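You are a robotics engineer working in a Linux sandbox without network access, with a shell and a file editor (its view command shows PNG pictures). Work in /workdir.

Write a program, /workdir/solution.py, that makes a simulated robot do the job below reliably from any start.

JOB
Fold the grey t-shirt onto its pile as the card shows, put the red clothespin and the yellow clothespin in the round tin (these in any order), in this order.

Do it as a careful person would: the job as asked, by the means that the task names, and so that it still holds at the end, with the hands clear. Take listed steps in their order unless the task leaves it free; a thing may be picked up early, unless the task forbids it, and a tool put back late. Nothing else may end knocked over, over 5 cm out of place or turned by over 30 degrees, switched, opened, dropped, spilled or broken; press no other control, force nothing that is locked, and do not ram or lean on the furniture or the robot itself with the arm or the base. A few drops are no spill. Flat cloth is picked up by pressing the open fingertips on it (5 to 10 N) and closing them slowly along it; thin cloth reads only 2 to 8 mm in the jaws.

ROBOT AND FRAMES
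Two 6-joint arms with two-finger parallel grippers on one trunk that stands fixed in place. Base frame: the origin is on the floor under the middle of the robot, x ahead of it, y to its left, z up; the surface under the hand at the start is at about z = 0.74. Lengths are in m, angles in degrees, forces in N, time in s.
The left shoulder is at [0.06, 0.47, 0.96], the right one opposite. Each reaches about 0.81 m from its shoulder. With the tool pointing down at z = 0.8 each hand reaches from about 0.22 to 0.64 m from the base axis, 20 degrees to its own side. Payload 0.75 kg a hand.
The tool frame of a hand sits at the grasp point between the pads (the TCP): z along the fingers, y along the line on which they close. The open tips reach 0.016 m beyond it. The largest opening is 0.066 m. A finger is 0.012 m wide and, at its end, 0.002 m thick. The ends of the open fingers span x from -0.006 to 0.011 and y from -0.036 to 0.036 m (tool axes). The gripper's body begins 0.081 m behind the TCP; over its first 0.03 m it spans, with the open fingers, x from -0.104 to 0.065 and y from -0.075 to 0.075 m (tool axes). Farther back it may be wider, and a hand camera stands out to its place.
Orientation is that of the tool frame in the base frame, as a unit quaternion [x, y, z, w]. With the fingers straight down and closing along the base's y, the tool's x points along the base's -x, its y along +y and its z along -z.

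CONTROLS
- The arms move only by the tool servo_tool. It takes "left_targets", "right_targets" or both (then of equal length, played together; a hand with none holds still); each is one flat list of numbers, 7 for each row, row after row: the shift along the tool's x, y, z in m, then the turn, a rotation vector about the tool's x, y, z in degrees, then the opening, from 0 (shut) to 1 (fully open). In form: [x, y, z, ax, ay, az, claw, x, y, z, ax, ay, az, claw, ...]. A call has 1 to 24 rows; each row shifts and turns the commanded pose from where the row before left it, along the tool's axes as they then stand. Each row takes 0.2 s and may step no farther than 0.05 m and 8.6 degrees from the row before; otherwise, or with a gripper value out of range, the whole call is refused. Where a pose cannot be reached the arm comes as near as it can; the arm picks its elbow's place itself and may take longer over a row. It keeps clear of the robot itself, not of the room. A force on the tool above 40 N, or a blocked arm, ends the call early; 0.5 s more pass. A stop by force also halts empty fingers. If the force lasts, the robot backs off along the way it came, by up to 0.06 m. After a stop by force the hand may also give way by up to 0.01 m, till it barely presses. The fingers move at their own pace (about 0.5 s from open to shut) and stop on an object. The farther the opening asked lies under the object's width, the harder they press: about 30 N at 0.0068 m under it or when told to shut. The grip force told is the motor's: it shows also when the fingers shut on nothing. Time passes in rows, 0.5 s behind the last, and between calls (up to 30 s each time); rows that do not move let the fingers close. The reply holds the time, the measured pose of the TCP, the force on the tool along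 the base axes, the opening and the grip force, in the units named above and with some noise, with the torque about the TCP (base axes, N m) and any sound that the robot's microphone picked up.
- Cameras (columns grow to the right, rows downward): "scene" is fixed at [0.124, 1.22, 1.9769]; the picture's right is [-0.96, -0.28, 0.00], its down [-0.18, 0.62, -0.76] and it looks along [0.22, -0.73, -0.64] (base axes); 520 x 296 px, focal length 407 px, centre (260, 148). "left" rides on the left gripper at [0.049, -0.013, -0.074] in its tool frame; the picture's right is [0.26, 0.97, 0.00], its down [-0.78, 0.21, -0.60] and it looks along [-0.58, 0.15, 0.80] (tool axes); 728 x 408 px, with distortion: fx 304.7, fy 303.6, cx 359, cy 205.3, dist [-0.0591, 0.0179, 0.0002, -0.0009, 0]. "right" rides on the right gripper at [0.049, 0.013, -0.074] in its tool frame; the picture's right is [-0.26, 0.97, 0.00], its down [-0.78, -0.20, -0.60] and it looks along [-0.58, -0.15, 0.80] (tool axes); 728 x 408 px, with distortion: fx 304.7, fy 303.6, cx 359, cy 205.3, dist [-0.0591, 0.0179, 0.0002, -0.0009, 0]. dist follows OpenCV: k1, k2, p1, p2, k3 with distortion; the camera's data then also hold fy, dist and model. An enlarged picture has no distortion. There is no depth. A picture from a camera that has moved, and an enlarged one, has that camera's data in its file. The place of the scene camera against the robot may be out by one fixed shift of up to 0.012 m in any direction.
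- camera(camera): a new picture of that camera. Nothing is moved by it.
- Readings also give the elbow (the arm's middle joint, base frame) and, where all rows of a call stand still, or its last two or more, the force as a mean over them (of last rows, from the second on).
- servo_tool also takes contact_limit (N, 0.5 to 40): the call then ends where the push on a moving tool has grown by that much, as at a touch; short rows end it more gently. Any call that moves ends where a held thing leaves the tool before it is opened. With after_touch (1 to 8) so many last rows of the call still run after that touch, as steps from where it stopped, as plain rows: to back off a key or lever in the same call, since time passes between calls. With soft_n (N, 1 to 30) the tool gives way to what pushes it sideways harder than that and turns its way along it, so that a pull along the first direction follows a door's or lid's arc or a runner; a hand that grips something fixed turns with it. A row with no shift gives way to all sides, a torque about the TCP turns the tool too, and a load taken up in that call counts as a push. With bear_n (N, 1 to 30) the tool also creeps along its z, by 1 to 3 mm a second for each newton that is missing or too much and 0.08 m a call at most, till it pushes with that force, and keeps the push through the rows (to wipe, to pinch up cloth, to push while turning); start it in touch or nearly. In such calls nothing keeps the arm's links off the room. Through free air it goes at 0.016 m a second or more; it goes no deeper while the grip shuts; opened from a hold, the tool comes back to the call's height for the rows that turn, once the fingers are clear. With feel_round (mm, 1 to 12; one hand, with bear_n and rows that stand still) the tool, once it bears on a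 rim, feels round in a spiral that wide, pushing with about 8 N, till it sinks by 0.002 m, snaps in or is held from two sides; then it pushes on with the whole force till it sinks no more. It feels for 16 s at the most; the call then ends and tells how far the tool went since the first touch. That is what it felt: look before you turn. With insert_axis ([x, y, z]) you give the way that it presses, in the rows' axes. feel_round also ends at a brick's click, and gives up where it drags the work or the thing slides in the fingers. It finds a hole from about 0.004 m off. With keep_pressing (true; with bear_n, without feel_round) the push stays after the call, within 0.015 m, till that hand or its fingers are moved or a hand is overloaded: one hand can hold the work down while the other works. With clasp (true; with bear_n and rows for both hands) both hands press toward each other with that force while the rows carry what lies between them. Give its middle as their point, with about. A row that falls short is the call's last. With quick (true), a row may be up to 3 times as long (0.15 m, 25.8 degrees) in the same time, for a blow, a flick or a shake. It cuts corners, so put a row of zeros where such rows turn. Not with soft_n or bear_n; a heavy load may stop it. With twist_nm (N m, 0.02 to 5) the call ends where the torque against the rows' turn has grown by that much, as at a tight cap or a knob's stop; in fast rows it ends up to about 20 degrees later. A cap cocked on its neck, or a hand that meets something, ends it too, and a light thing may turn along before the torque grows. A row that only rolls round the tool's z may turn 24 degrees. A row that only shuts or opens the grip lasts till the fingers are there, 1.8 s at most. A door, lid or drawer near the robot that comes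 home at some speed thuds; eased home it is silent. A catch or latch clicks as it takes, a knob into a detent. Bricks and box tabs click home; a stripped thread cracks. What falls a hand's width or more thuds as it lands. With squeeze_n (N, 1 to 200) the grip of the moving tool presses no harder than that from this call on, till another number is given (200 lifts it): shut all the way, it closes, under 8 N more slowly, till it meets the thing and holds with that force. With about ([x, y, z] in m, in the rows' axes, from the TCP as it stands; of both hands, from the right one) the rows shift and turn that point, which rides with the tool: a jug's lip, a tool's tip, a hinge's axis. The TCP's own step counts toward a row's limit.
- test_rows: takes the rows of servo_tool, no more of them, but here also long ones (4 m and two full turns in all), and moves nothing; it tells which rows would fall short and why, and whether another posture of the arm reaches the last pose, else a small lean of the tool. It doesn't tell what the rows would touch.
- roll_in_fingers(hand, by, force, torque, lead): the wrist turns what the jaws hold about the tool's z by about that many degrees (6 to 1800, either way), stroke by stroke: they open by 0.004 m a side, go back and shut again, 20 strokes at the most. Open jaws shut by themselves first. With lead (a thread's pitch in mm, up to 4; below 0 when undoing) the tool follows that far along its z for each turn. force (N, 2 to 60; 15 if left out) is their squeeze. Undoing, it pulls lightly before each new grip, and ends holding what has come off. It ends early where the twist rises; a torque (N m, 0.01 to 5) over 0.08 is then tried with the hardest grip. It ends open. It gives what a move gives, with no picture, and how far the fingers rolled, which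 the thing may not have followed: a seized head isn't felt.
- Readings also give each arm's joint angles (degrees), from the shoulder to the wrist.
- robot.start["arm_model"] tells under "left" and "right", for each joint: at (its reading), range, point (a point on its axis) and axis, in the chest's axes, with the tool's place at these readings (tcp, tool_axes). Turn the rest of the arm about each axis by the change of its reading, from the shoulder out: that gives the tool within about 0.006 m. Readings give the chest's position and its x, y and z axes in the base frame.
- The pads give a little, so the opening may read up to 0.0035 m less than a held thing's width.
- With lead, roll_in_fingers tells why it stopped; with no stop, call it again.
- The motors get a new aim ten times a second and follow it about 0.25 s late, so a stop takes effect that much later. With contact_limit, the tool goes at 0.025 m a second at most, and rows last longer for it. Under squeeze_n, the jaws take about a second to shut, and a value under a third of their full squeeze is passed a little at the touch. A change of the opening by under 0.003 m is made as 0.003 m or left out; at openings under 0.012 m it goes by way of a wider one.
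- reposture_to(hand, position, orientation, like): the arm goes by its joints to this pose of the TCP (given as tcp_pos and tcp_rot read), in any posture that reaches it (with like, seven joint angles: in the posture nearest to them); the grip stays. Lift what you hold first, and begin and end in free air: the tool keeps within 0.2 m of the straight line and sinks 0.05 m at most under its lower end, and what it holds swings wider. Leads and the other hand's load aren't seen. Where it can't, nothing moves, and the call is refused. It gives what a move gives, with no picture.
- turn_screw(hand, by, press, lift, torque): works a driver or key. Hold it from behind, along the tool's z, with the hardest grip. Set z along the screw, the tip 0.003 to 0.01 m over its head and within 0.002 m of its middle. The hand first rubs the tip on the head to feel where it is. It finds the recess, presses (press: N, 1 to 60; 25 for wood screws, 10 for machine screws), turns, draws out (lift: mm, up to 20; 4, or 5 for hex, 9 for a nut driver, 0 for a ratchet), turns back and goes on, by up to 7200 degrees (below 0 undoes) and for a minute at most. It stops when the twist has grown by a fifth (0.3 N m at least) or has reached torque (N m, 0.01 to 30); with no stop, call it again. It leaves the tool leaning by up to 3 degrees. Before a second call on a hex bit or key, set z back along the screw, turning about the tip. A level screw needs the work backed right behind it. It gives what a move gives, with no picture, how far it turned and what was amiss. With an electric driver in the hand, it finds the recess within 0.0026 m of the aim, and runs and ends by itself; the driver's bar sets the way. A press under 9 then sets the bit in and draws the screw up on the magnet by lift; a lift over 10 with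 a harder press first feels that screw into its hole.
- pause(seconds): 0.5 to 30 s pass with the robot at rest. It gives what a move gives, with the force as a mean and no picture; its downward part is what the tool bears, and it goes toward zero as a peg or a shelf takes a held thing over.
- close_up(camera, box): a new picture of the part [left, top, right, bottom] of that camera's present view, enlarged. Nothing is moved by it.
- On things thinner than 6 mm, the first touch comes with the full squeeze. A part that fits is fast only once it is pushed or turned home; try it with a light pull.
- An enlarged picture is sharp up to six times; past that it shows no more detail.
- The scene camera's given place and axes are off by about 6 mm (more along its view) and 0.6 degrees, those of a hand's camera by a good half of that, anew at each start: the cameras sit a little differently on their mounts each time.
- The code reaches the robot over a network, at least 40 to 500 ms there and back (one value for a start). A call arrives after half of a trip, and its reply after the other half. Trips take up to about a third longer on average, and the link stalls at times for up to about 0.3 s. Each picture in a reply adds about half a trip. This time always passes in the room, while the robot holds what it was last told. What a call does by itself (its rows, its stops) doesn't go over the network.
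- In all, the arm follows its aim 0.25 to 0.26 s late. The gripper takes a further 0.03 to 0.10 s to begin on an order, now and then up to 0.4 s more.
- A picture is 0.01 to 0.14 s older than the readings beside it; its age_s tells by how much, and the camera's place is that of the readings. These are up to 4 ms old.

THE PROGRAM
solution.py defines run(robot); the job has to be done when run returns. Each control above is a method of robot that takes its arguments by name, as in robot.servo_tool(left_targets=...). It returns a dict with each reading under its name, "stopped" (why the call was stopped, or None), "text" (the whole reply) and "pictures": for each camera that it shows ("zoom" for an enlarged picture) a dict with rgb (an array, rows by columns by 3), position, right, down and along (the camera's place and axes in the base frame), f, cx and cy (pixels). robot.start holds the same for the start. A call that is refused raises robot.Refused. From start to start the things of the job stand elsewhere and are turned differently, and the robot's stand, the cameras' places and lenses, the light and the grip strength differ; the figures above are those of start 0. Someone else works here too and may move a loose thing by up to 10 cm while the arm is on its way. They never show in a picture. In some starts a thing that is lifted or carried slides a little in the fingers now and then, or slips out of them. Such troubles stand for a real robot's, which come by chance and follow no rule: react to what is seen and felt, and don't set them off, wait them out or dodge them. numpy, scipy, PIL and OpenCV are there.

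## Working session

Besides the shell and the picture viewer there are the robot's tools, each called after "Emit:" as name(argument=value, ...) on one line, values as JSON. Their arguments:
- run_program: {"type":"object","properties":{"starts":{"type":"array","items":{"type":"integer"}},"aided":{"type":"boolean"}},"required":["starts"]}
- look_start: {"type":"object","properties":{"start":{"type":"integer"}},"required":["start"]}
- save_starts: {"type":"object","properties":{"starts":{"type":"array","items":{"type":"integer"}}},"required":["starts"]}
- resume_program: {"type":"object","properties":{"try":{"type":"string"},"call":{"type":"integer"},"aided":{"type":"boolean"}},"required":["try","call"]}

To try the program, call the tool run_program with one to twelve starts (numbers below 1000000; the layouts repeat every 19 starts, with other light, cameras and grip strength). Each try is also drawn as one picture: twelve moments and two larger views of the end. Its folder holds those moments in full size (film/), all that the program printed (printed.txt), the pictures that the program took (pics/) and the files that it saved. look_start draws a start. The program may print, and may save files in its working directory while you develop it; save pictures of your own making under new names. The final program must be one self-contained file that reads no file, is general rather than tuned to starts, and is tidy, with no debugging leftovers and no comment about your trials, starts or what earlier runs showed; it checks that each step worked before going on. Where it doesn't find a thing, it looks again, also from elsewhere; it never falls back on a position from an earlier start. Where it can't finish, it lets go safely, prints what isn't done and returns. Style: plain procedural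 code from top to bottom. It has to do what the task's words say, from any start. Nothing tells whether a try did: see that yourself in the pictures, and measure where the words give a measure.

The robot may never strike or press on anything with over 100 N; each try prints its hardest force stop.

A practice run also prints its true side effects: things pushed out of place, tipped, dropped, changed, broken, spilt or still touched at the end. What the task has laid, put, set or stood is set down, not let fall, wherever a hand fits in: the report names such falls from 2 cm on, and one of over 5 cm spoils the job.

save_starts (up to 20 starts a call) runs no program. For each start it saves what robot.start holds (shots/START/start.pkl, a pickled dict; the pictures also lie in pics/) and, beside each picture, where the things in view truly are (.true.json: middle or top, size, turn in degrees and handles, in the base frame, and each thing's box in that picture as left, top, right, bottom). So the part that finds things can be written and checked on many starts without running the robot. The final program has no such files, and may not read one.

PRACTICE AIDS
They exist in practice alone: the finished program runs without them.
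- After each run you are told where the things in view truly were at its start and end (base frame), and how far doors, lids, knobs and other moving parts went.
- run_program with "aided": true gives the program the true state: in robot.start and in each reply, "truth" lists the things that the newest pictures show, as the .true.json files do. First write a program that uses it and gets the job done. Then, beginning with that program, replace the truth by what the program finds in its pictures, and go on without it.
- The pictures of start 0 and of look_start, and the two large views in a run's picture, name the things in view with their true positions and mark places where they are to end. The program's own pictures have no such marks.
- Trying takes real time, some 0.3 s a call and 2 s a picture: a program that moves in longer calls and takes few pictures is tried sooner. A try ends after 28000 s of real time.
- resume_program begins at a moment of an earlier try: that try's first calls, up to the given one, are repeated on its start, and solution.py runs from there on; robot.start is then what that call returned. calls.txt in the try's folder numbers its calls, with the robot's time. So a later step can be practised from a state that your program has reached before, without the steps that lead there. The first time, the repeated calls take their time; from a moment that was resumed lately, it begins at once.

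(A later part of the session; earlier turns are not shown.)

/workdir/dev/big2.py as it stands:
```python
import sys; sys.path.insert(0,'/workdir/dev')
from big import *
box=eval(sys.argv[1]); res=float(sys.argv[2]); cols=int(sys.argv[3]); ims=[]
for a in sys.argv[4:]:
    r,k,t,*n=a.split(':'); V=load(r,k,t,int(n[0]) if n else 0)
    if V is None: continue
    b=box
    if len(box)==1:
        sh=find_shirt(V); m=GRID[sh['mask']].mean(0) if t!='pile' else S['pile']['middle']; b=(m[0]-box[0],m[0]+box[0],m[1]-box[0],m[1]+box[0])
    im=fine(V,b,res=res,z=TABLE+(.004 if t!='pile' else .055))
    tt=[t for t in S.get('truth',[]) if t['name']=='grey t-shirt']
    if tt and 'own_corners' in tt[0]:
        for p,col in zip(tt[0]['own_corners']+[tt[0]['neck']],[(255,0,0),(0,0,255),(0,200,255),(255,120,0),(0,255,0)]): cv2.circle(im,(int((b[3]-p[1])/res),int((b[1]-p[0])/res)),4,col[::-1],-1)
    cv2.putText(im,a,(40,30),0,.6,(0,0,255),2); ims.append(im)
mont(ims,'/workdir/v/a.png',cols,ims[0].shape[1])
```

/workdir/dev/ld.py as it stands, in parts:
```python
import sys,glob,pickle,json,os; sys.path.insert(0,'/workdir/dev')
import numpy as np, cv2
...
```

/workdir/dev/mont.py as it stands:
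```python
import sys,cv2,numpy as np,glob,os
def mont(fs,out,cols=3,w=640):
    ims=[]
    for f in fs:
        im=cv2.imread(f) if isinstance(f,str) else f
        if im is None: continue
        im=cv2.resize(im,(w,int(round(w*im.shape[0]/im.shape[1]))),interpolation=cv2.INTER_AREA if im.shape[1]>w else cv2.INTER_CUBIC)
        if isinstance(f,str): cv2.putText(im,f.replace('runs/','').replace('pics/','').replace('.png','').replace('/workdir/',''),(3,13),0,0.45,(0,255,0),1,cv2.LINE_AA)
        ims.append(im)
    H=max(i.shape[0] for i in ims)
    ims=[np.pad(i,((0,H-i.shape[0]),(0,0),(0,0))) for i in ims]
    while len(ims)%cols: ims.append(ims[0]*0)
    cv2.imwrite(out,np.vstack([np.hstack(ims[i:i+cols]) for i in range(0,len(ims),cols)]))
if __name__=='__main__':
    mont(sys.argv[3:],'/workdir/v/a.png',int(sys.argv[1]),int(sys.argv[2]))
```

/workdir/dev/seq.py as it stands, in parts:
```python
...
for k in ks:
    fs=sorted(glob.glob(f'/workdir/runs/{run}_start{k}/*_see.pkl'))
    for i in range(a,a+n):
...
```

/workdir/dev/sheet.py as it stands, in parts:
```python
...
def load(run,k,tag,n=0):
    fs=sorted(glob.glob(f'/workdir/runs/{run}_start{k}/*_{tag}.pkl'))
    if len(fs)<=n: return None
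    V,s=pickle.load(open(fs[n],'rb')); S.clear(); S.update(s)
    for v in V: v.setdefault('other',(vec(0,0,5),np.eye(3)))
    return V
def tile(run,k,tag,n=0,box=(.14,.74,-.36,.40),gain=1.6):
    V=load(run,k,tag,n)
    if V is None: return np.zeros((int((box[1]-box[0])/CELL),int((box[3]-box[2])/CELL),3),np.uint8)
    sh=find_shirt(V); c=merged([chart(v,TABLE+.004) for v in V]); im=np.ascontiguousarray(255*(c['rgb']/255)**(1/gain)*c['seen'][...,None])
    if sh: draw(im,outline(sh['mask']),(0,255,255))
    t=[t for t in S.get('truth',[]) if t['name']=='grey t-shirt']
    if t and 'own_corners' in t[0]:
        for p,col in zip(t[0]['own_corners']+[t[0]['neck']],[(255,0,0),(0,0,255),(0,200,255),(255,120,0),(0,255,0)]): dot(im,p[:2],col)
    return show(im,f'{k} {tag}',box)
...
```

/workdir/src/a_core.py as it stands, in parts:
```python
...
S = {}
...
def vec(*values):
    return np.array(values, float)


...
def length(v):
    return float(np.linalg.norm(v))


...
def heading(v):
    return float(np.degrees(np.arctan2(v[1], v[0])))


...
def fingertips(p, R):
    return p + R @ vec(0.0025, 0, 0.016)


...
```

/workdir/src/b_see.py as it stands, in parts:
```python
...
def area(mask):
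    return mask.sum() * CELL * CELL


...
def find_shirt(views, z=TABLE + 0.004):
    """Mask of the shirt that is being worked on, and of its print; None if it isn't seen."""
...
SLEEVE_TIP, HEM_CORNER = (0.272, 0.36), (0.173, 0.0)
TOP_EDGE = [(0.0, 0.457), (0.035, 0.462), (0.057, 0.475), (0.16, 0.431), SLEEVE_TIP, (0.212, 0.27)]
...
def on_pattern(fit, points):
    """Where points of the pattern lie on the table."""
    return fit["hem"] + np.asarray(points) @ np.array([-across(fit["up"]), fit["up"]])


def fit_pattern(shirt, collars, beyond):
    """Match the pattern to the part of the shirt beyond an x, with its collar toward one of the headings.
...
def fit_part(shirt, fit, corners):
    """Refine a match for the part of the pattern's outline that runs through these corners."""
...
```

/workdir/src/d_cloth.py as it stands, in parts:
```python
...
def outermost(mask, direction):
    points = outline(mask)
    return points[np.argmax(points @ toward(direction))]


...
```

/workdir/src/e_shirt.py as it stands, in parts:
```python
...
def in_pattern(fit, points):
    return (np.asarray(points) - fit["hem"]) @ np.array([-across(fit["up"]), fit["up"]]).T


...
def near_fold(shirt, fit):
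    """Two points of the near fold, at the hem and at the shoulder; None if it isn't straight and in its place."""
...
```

View /workdir/v/a.png

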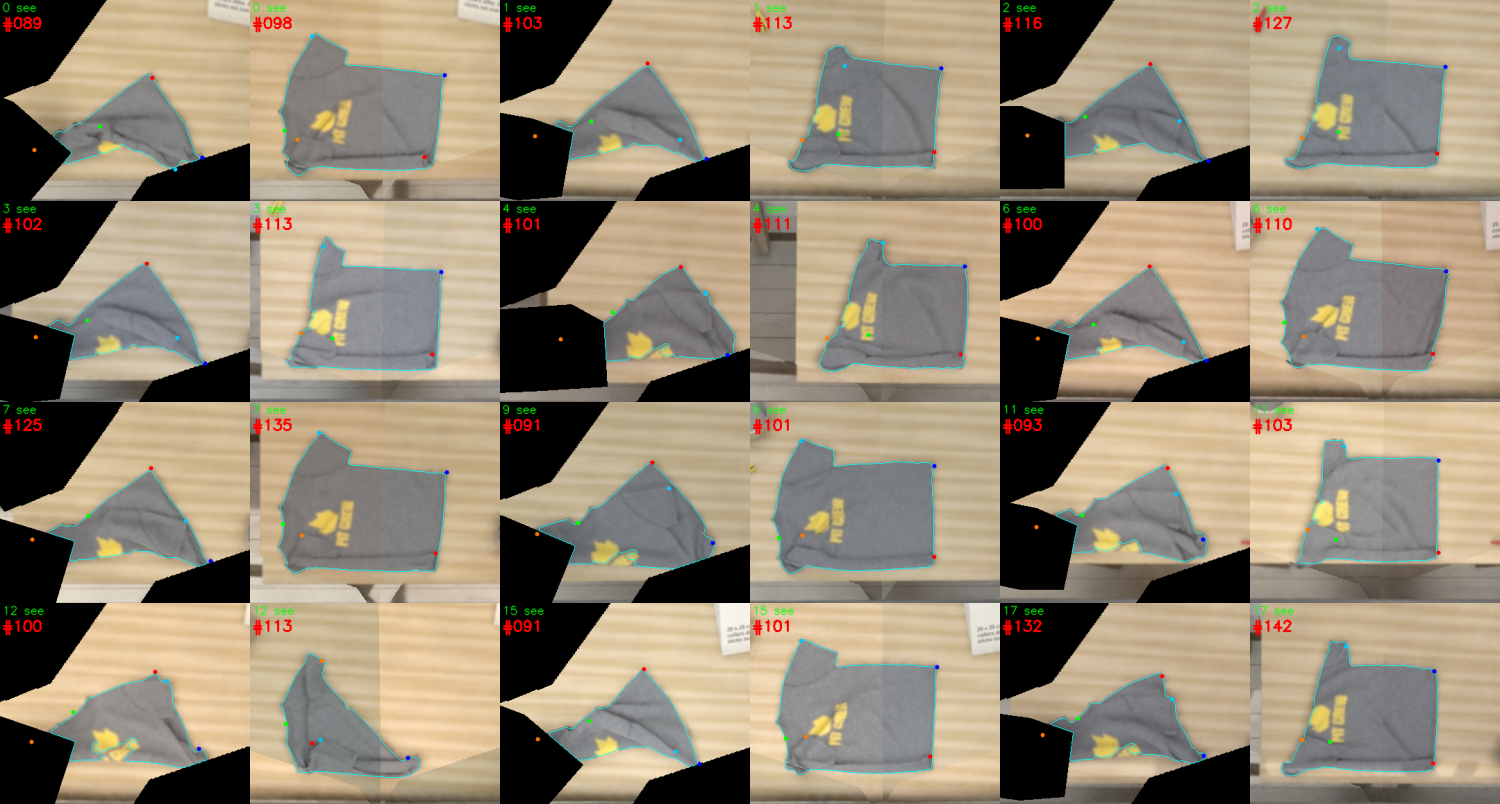

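```bash
cd /workdir && cat dev/ld.py | head -20; cat > /tmp/fc.py <<'EOF'
import sys; sys.path.insert(0,'/workdir/dev')
from sheet import *
ims=[]
for run in ('013','014'):
  for d in sorted(glob.glob(f'/workdir/runs/{run}_start*')):
    k=d.split('start')[1]; notes=open(d+'/notes.txt').read()
    fs=sorted(glob.glob(d+'/*_see.pkl')); nums=[int(os.path.basename(f)[:3]) for f in fs]
    for m in re.finditer(r'#(\d+) .*< far_corner (.*)',notes):
        n=nums.index(int(m[1])); V=load(run,k,'see',n); sh=find_shirt(V); tip=outermost(sh['mask'],0)
        t=[t for t in S['truth'] if t['name']=='grey t-shirt'][0]; oc=np.array(t['own_corners'])[:,:2]
        hand=fingertips(*S['aim']['left'][:2])[:2]
        out=[]
        for corner,(collar,held) in DIAGONALS.items():
            fit=fit_pattern(sh,range(collar-12,collar+13,3),tip[0]-.15); g=fit['gap']+.05*length(in_pattern(fit,hand)-held)
            side=vec(np.sign(fit['up'][1]),1)
            p=fit_part(sh,fit,side*TOP_EDGE[2:])['gap'] if corner!='hem' else fit_part(sh,fit,[(0.07,0),HEM_CORNER,(.173,.14)])['gap']
            out.append('%s %.3f/%.3f'%(corner[:3],g,p))
        print(run,k,m[1],'hemA,hemB,slvB,slvA to tip',np.round(np.linalg.norm(oc-tip,axis=1),2),'to hand',np.round(np.linalg.norm(oc-hand,axis=1),2),out,round(area(sh['print']),4))
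        im=tile(run,k,'see',n,box=(.2,.68,-.3,.3)); cv2.putText(im,run+' #'+m[1],(3,40),0,0.6,(0,0,255),2); ims.append(im)
print(len(ims)); mont(ims[-24:],'/workdir/v/a.png',6,250)
EOF
python /tmp/fc.py
```

```text
import sys,glob,pickle,json,os; sys.path.insert(0,'/workdir/dev')
import numpy as np, cv2
from mont import mont
np.set_printoptions(precision=3,suppress=True,linewidth=200)
for f in sorted(glob.glob('/workdir/src/[a-y]_*.py')): exec(compile(open(f).read(),f,'exec'))
def load_survey(k):
    v,e=pickle.load(open(glob.glob(f'/workdir/runs/00[56]_start{k}/027_survey.pkl')[0],'rb')); S.clear(); S['errors']=e; [x.setdefault('other',(vec(0,0,5),np.eye(3))) for x in v]; return v
def truth(k): return json.load(open(f'/workdir/shots/{k%19}/pics/000_scene.true.json'))['things']
def th(k,name): return next((t for t in truth(k) if t['name']==name),None)
def show(im,label='',box=None):
    im=np.asarray(im)
    if im.ndim==2: im=np.dstack([im*(255 if im.dtype==bool else 1)]*3)
    im=np.clip(im,0,255).astype(np.uint8)
    if box: (c0,r0),(c1,r1)=cell_of(np.array(box).reshape(2,2).T); im=im[max(r0,0):r1,max(c0,0):c1]
    im=im[::-1,::-1,::-1].copy(); cv2.putText(im,str(label),(3,16),0,0.55,(0,255,0),1,cv2.LINE_AA); return im
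def draw(im,pts,col,closed=True): cv2.polylines(im,[cell_of(np.array(pts))],closed,col,1)
def dot(im,p,col,r=3): cv2.circle(im,tuple(int(v) for v in cell_of(np.array(p))),r,col,-1)
014 0 89 hemA,hemB,slvB,slvA to tip [0.02 0.29 0.29 0.39] to hand [0.37 0.43 0.35 0.06] ['hem 0.008/0.002', 'oth 0.017/0.003', 'own 0.030/0.004'] 0.0009
014 1 103 hemA,hemB,slvB,slvA to tip [0.01 0.32 0.23 0.38] to hand [0.4  0.45 0.38 0.08] ['hem 0.006/0.002', 'oth 0.017/0.003', 'own 0.030/0.003'] 0.0018
014 1 129 hemA,hemB,slvB,slvA to tip [0.36 0.14 0.39 0.01] to hand [0.39 0.28 0.02 0.37] ['hem 0.025/0.003', 'oth 0.006/0.004', 'own 0.027/0.013'] 0.0
014 11 93 hemA,hemB,slvB,slvA to tip [0.01 0.24 0.09 0.41] to hand [0.41 0.43 0.39 0.09] ['hem 0.010/0.002', 'oth 0.014/0.004', 'own 0.031/0.045'] 0.0025
014 11 119 hemA,hemB,slvB,slvA to tip [0.38 0.14 0.44 0.01] to hand [0.45 0.31 0.02 0.44] ['hem 0.022/0.002', 'oth 0.006/0.003', 'own 0.026/0.029'] 0.0
014 11 139 hemA,hemB,slvB,slvA to tip [0.13 0.14 0.24 0.31] to hand [0.42 0.41 0.27 0.18] ['hem 0.027/0.003', 'oth 0.023/0.017', 'own 0.025/0.026'] 0.0
014 11 156 hemA,hemB,slvB,slvA to tip [0.29 0.14 0.44 0.04] to hand [0.44 0.36 0.02 0.42] ['hem 0.020/0.039', 'oth 0.012/0.004', 'own 0.023/0.026'] 0.0
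014 11 176 hemA,hemB,slvB,slvA to tip [0.01 0.32 0.12 0.33] to hand [0.39 0.44 0.27 0.13] ['hem 0.016/0.006', 'oth 0.012/0.013', 'own 0.025/0.031'] 0.0
014 11 204 hemA,hemB,slvB,slvA to tip [0.24 0.06 0.39 0.46] to hand [0.24 0.47 0.49 0.02] ['hem 0.022/0.029', 'oth 0.017/0.014', 'own 0.023/0.025'] 0.0
014 12 100 hemA,hemB,slvB,slvA to tip [0.01 0.25 0.04 0.41] to hand [0.4  0.43 0.41 0.08] ['hem 0.020/0.047', 'oth 0.007/0.011', 'own 0.028/0.030'] 0.0025
014 12 130 hemA,hemB,slvB,slvA to tip [0.09 0.27 0.01 0.44] to hand [0.37 0.48 0.45 0.01] ['hem 0.022/0.035', 'oth 0.007/0.003', 'own 0.028/0.037'] 0.0034
014 12 158 hemA,hemB,slvB,slvA to tip [0.12 0.35 0.01 0.43] to hand [0.34 0.45 0.45 0.04] ['hem 0.025/0.003', 'oth 0.005/0.004', 'own 0.028/0.035'] 0.0046
014 15 91 hemA,hemB,slvB,slvA to tip [0.01 0.32 0.25 0.36] to hand [0.38 0.42 0.36 0.08] ['hem 0.007/0.003', 'oth 0.019/0.012', 'own 0.033/0.005'] 0.0016
014 17 132 hemA,hemB,slvB,slvA to tip [0.01 0.27 0.08 0.38] to hand [0.41 0.44 0.4  0.09] ['hem 0.012/0.005', 'oth 0.012/0.005', 'own 0.029/0.051'] 0.003
014 17 158 hemA,hemB,slvB,slvA to tip [0.38 0.15 0.42 0.01] to hand [0.41 0.31 0.02 0.44] ['hem 0.026/0.032', 'oth 0.007/0.004', 'own 0.028/0.028'] 0.0
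014 17 187 hemA,hemB,slvB,slvA to tip [0.37 0.15 0.42 0.01] to hand [0.47 0.35 0.04 0.44] ['hem 0.025/0.003', 'oth 0.005/0.004', 'own 0.028/0.028'] 0.0
014 17 241 hemA,hemB,slvB,slvA to tip [0.01 0.31 0.17 0.3 ] to hand [0.43 0.45 0.3  0.13] ['hem 0.030/0.006', 'oth 0.020/0.026', 'own 0.030/0.029'] 0.0
014 2 116 hemA,hemB,slvB,slvA to tip [0.01 0.32 0.18 0.41] to hand [0.41 0.47 0.4  0.09] ['hem 0.008/0.002', 'oth 0.015/0.003', 'own 0.030/0.003'] 0.0014
014 2 143 hemA,hemB,slvB,slvA to tip [0.36 0.13 0.43 0.02] to hand [0.42 0.3  0.01 0.41] ['hem 0.026/0.040', 'oth 0.007/0.004', 'own 0.028/0.032'] 0.0
014 3 102 hemA,hemB,slvB,slvA to tip [0.   0.34 0.23 0.38] to hand [0.4  0.45 0.38 0.08] ['hem 0.006/0.002', 'oth 0.016/0.003', 'own 0.030/0.004'] 0.0018
014 3 129 hemA,hemB,slvB,slvA to tip [0.37 0.11 0.45 0.01] to hand [0.46 0.33 0.   0.44] ['hem 0.023/0.034', 'oth 0.004/0.004', 'own 0.027/0.029'] 0.0
014 4 101 hemA,hemB,slvB,slvA to tip [0.   0.29 0.11 0.4 ] to hand [0.39 0.42 0.41 0.09] ['hem 0.004/0.003', 'oth 0.018/0.005', 'own 0.028/0.007'] 0.0035
014 4 129 hemA,hemB,slvB,slvA to tip [0.25 0.38 0.01 0.36] to hand [0.36 0.43 0.39 0.04] ['hem 0.020/0.002', 'oth 0.004/0.002', 'own 0.032/0.036'] 0.0017
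014 4 194 hemA,hemB,slvB,slvA to tip [0.35 0.11 0.44 0.01] to hand [0.46 0.32 0.   0.42] ['hem 0.023/0.036', 'oth 0.008/0.003', 'own 0.026/0.031'] 0.0
014 4 217 hemA,hemB,slvB,slvA to tip [0.01 0.33 0.2  0.39] to hand [0.45 0.45 0.25 0.22] ['hem 0.008/0.001', 'oth 0.019/0.003', 'own 0.032/0.042'] 0.0
014 6 100 hemA,hemB,slvB,slvA to tip [0.   0.31 0.23 0.38] to hand [0.41 0.46 0.4  0.07] ['hem 0.007/0.001', 'oth 0.015/0.003', 'own 0.031/0.002'] 0.0013
014 7 125 hemA,hemB,slvB,slvA to tip [0.01 0.31 0.18 0.39] to hand [0.4  0.47 0.41 0.08] ['hem 0.007/0.002', 'oth 0.016/0.002', 'own 0.029/0.004'] 0.0022
014 9 91 hemA,hemB,slvB,slvA to tip [0.   0.29 0.09 0.39] to hand [0.42 0.48 0.41 0.09] ['hem 0.005/0.002', 'oth 0.022/0.008', 'own 0.030/0.004'] 0.0027
014 9 131 hemA,hemB,slvB,slvA to tip [0.12 0.35 0.   0.47] to hand [0.36 0.5  0.48 0.02] ['hem 0.025/0.036', 'oth 0.005/0.002', 'own 0.029/0.037'] 0.0006
014 9 156 hemA,hemB,slvB,slvA to tip [0.38 0.33 0.09 0.01] to hand [0.42 0.42 0.2  0.29] ['hem 0.012/0.002', 'oth 0.023/0.003', 'own 0.021/0.018'] 0.0
014 9 193 hemA,hemB,slvB,slvA to tip [0.17 0.38 0.   0.23] to hand [0.4  0.45 0.35 0.13] ['hem 0.020/0.005', 'oth 0.023/0.028', 'own 0.024/0.023'] 0.0
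014 9 214 hemA,hemB,slvB,slvA to tip [0.38 0.1  0.44 0.  ] to hand [0.5  0.36 0.03 0.47] ['hem 0.028/0.002', 'oth 0.006/0.002', 'own 0.028/0.032'] 0.0
32
```

```bash
cd /workdir && cat > /tmp/fo.py <<'EOF'
import sys; sys.path.insert(0,'/workdir/dev')
from sheet import *
ims=[]
for run in ('014',):
  for d in sorted(glob.glob(f'/workdir/runs/{run}_start*')):
    k=d.split('start')[1]; notes=open(d+'/notes.txt').read()
    fs=sorted(glob.glob(d+'/*_see.pkl')); nums=[int(os.path.basename(f)[:3]) for f in fs]
    for n in range(2,len(fs)):
        V=load(run,k,'see',n)
        if len(V)!=2: continue
        sh=find_shirt(V)
        if sh is None or area(sh['mask'])<0.1: continue
        fit=fit_pattern(sh,range(70,115,2),S['spot'][0]+.08)
        if fit['gap']>0.03: continue
        a,b=fit_part(sh,fit,TOP_EDGE),fit_part(sh,fit,HEM_EDGE)
        d_=length(on_pattern(a,FOLD_LINE[0])-on_pattern(b,FOLD_LINE[1]))
        nf=near_fold(sh,fit)
        print(k,nums[n],'gap %.3f edge %.2f top %.3f hem %.3f dist %.3f turn %.0f %.0f area %.3f print %.4f'%(fit['gap'],fit['edge'],a['gap'],b['gap'],d_,heading(a['up']),heading(b['up']),area(sh['mask']),area(sh['print'])), None if nf is None else np.round(in_pattern(fit,nf)[:,0],3))
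        if 0.009<fit['gap']:
            im=tile(run,k,'see',n,box=(.2,.72,-.3,.34)); cv2.putText(im,'#%d %.3f'%(nums[n],fit['gap']),(3,40),0,0.6,(0,0,255),2); ims.append(im)
print(len(ims)); mont(ims[-24:],'/workdir/v/a.png',6,250)
EOF
python /tmp/fo.py
```

```text
0 98 gap 0.005 edge 0.86 top 0.005 hem 0.002 dist 0.403 turn 94 85 area 0.139 print 0.0033 [-0.12  -0.119]
0 109 gap 0.003 edge 0.86 top 0.004 hem 0.002 dist 0.413 turn 90 90 area 0.139 print 0.0000 [-0.104 -0.103]
1 141 gap 0.005 edge 0.87 top 0.008 hem 0.001 dist 0.399 turn 82 82 area 0.144 print 0.0058 None
1 153 gap 0.003 edge 0.85 top 0.004 hem 0.001 dist 0.407 turn 87 87 area 0.138 print 0.0000 [-0.1   -0.107]
11 160 gap 0.028 edge 0.68 top 0.031 hem 0.018 dist 0.346 turn 71 20 area 0.104 print 0.0000 None
12 169 gap 0.007 edge 0.88 top 0.010 hem 0.004 dist 0.392 turn 85 88 area 0.150 print 0.0000 None
12 181 gap 0.004 edge 0.80 top 0.005 hem 0.003 dist 0.412 turn 85 89 area 0.131 print 0.0018 [-0.072 -0.092]
12 195 gap 0.005 edge 0.80 top 0.004 hem 0.004 dist 0.405 turn 81 88 area 0.136 print 0.0000 [-0.098 -0.102]
15 101 gap 0.006 edge 0.89 top 0.005 hem 0.002 dist 0.403 turn 101 88 area 0.141 print 0.0031 None
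15 112 gap 0.003 edge 0.86 top 0.003 hem 0.002 dist 0.417 turn 87 89 area 0.142 print 0.0000 [-0.098 -0.109]
15 122 gap 0.017 edge 0.70 top 0.027 hem 0.003 dist 0.442 turn 109 90 area 0.102 print 0.0000 None
17 142 gap 0.029 edge 0.81 top 0.027 hem 0.006 dist 0.316 turn 101 87 area 0.117 print 0.0048 None
17 171 gap 0.022 edge 0.67 top 0.006 hem 0.034 dist 0.324 turn 75 62 area 0.119 print 0.0054 None
17 198 gap 0.005 edge 0.85 top 0.006 hem 0.004 dist 0.401 turn 84 81 area 0.147 print 0.0055 None
17 209 gap 0.003 edge 0.86 top 0.004 hem 0.002 dist 0.414 turn 87 88 area 0.143 print 0.0000 [-0.104 -0.119]
2 127 gap 0.026 edge 0.84 top 0.031 hem 0.002 dist 0.325 turn 104 84 area 0.118 print 0.0049 None
2 155 gap 0.005 edge 0.84 top 0.004 hem 0.002 dist 0.404 turn 84 76 area 0.140 print 0.0057 None
2 166 gap 0.003 edge 0.87 top 0.003 hem 0.002 dist 0.413 turn 87 88 area 0.140 print 0.0000 [-0.101 -0.11 ]
2 176 gap 0.016 edge 0.69 top 0.028 hem 0.003 dist 0.441 turn 115 91 area 0.101 print 0.0000 None
3 113 gap 0.022 edge 0.85 top 0.024 hem 0.002 dist 0.334 turn 108 88 area 0.117 print 0.0044 None
3 141 gap 0.012 edge 0.83 top 0.015 hem 0.002 dist 0.389 turn 81 73 area 0.134 print 0.0054 None
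3 152 gap 0.003 edge 0.84 top 0.003 hem 0.002 dist 0.413 turn 89 90 area 0.136 print 0.0000 [-0.108 -0.087]
4 140 gap 0.010 edge 0.91 top 0.021 hem 0.002 dist 0.401 turn 98 95 area 0.153 print 0.0000 None
4 152 gap 0.005 edge 0.61 top 0.006 hem 0.001 dist 0.414 turn 75 96 area 0.119 print 0.0004 None
4 164 gap 0.006 edge 0.60 top 0.006 hem 0.002 dist 0.412 turn 74 95 area 0.116 print 0.0000 None
4 176 gap 0.008 edge 0.54 top 0.017 hem 0.002 dist 0.362 turn 110 89 area 0.106 print 0.0004 None
4 199 gap 0.028 edge 0.68 top 0.031 hem 0.022 dist 0.346 turn 69 40 area 0.107 print 0.0000 None
4 227 gap 0.002 edge 0.74 top 0.005 hem 0.001 dist 0.408 turn 99 104 area 0.128 print 0.0000 None
4 240 gap 0.003 edge 0.68 top 0.002 hem 0.002 dist 0.404 turn 88 88 area 0.128 print 0.0000 [-0.098 -0.098]
6 110 gap 0.005 edge 0.89 top 0.006 hem 0.002 dist 0.406 turn 90 84 area 0.144 print 0.0043 [-0.125 -0.131]
6 121 gap 0.003 edge 0.85 top 0.003 hem 0.002 dist 0.415 turn 86 90 area 0.139 print 0.0000 [-0.098 -0.106]
7 135 gap 0.003 edge 0.87 top 0.005 hem 0.002 dist 0.407 turn 90 86 area 0.144 print 0.0050 [-0.118 -0.121]
7 146 gap 0.003 edge 0.85 top 0.004 hem 0.002 dist 0.412 turn 90 92 area 0.138 print 0.0000 [-0.107 -0.093]
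9 101 gap 0.004 edge 0.90 top 0.006 hem 0.002 dist 0.403 turn 98 90 area 0.143 print 0.0044 None
9 112 gap 0.015 edge 0.79 top 0.003 hem 0.003 dist 0.361 turn 84 110 area 0.138 print 0.0000 [-0.122 -0.096]
9 227 gap 0.025 edge 0.76 top 0.004 hem 0.012 dist 0.313 turn 83 78 area 0.122 print 0.0055 None
12
```

View /workdir/v/a.png

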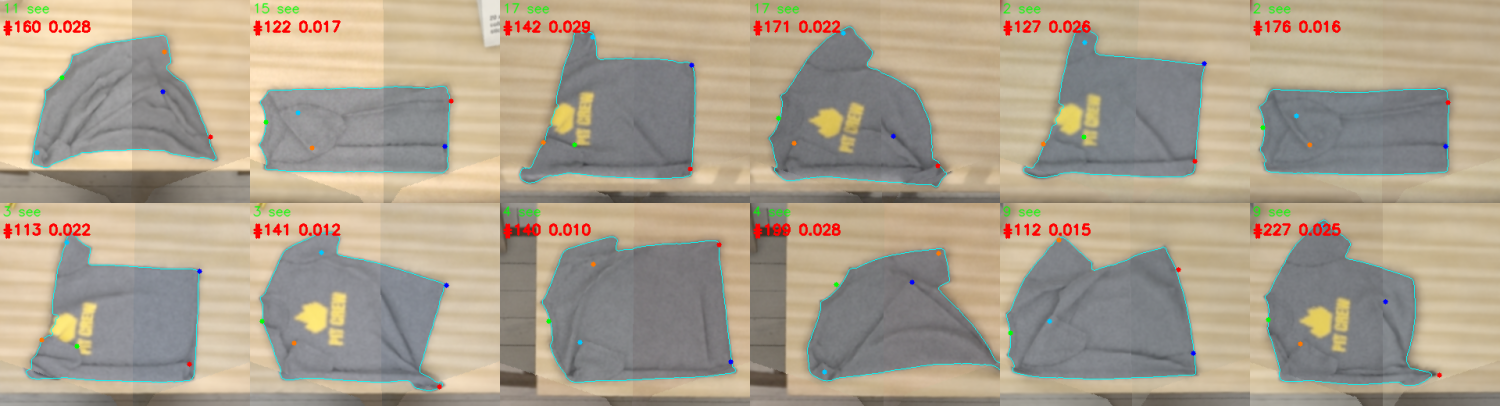

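```bash
cd /workdir && for k in 0 1 2 3 6 7 12 15 17; do echo -n "$k: "; grep "< box_of" runs/014_start$k/notes.txt | sed -E "s/.*'middle': array\(([^)]*)\).*'up': array\(([^)]*)\).*'length': np.float[0-9]+\(([0-9.]{5}).*'width': np.float[0-9]+\(([0-9.]{5}).*'full': np.float[0-9]+\(([0-9.]{4}).*/\1 L\3 W\4 F\5/" | tr '\n' ';'; grep -B3 "> put_on_pile" runs/014_start$k/notes.txt | grep -o "'top_z': [0-9.]*" | tr '\n' ' '; echo; done; python - <<'EOF'
import json
for t in json.load(open('/workdir/shots/15/pics/000_scene.true.json'))['things']:
    if 'pile' in t['name'] or 'shirt' in t['name']: print(t)
EOF
python dev/big2.py "(0.16,)" 0.0009 4 014:0:see:8 014:6:see:8 014:7:see:8 014:15:see:8 014:1:see:11 014:2:see:11 014:3:see:11 014:12:see:14
```

```text
0: [0.3812, 0.071 ] L0.480 W0.204 F0.97;[0.386, 0.025] L0.238 W0.219 F0.90;'top_z': 0.791 
1: [0.3763, 0.0736] L0.478 W0.210 F0.94;[0.3746, 0.0026] L0.248 W0.227 F0.90;'top_z': 0.79 
2: [0.3812, 0.0717] L0.484 W0.219 F0.95;[0.401, 0.014] L0.248 W0.225 F0.92;'top_z': 0.787 
3: [0.3809, 0.0696] L0.477 W0.206 F0.95;[0.3874, 0.0063] L0.242 W0.227 F0.88;'top_z': 0.792 
6: [0.3705, 0.073 ] L0.485 W0.205 F0.94;[0.3669, 0.0066] L0.253 W0.228 F0.87;'top_z': 0.794 
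7: [0.3816, 0.0692] L0.479 W0.204 F0.95;[0.384, 0.022] L0.244 W0.219 F0.90;'top_z': 0.797 
12: [0.3793, 0.0657] L0.479 W0.207 F0.94;[0.386, 0.   ] L0.264 W0.252 F0.67;'top_z': 0.793 
15: [0.3887, 0.071 ] L0.485 W0.222 F0.94;[0.3917, 0.0235] L0.242 W0.230 F0.89;'top_z': 0.792 
17: [0.3696, 0.0689] L0.487 W0.201 F0.94;
{'name': 'grey t-shirt', 'centre': [0.487, -0.145, 0.766], 'corners': [[0.547, -0.265, 0.77], [0.579, -0.067, 0.743], [0.416, -0.013, 0.748], [0.386, -0.224, 0.745]], 'top_z': 0.82, 'own_corners': [[0.446, -0.188, 0.746], [0.452, -0.134, 0.742], [0.51, -0.171, 0.741], [0.428, -0.011, 0.747]], 'lies_open': 0.2, 'neck': [0.509, -0.094, 0.742], 'box': [245, 117, 329, 181]}
```

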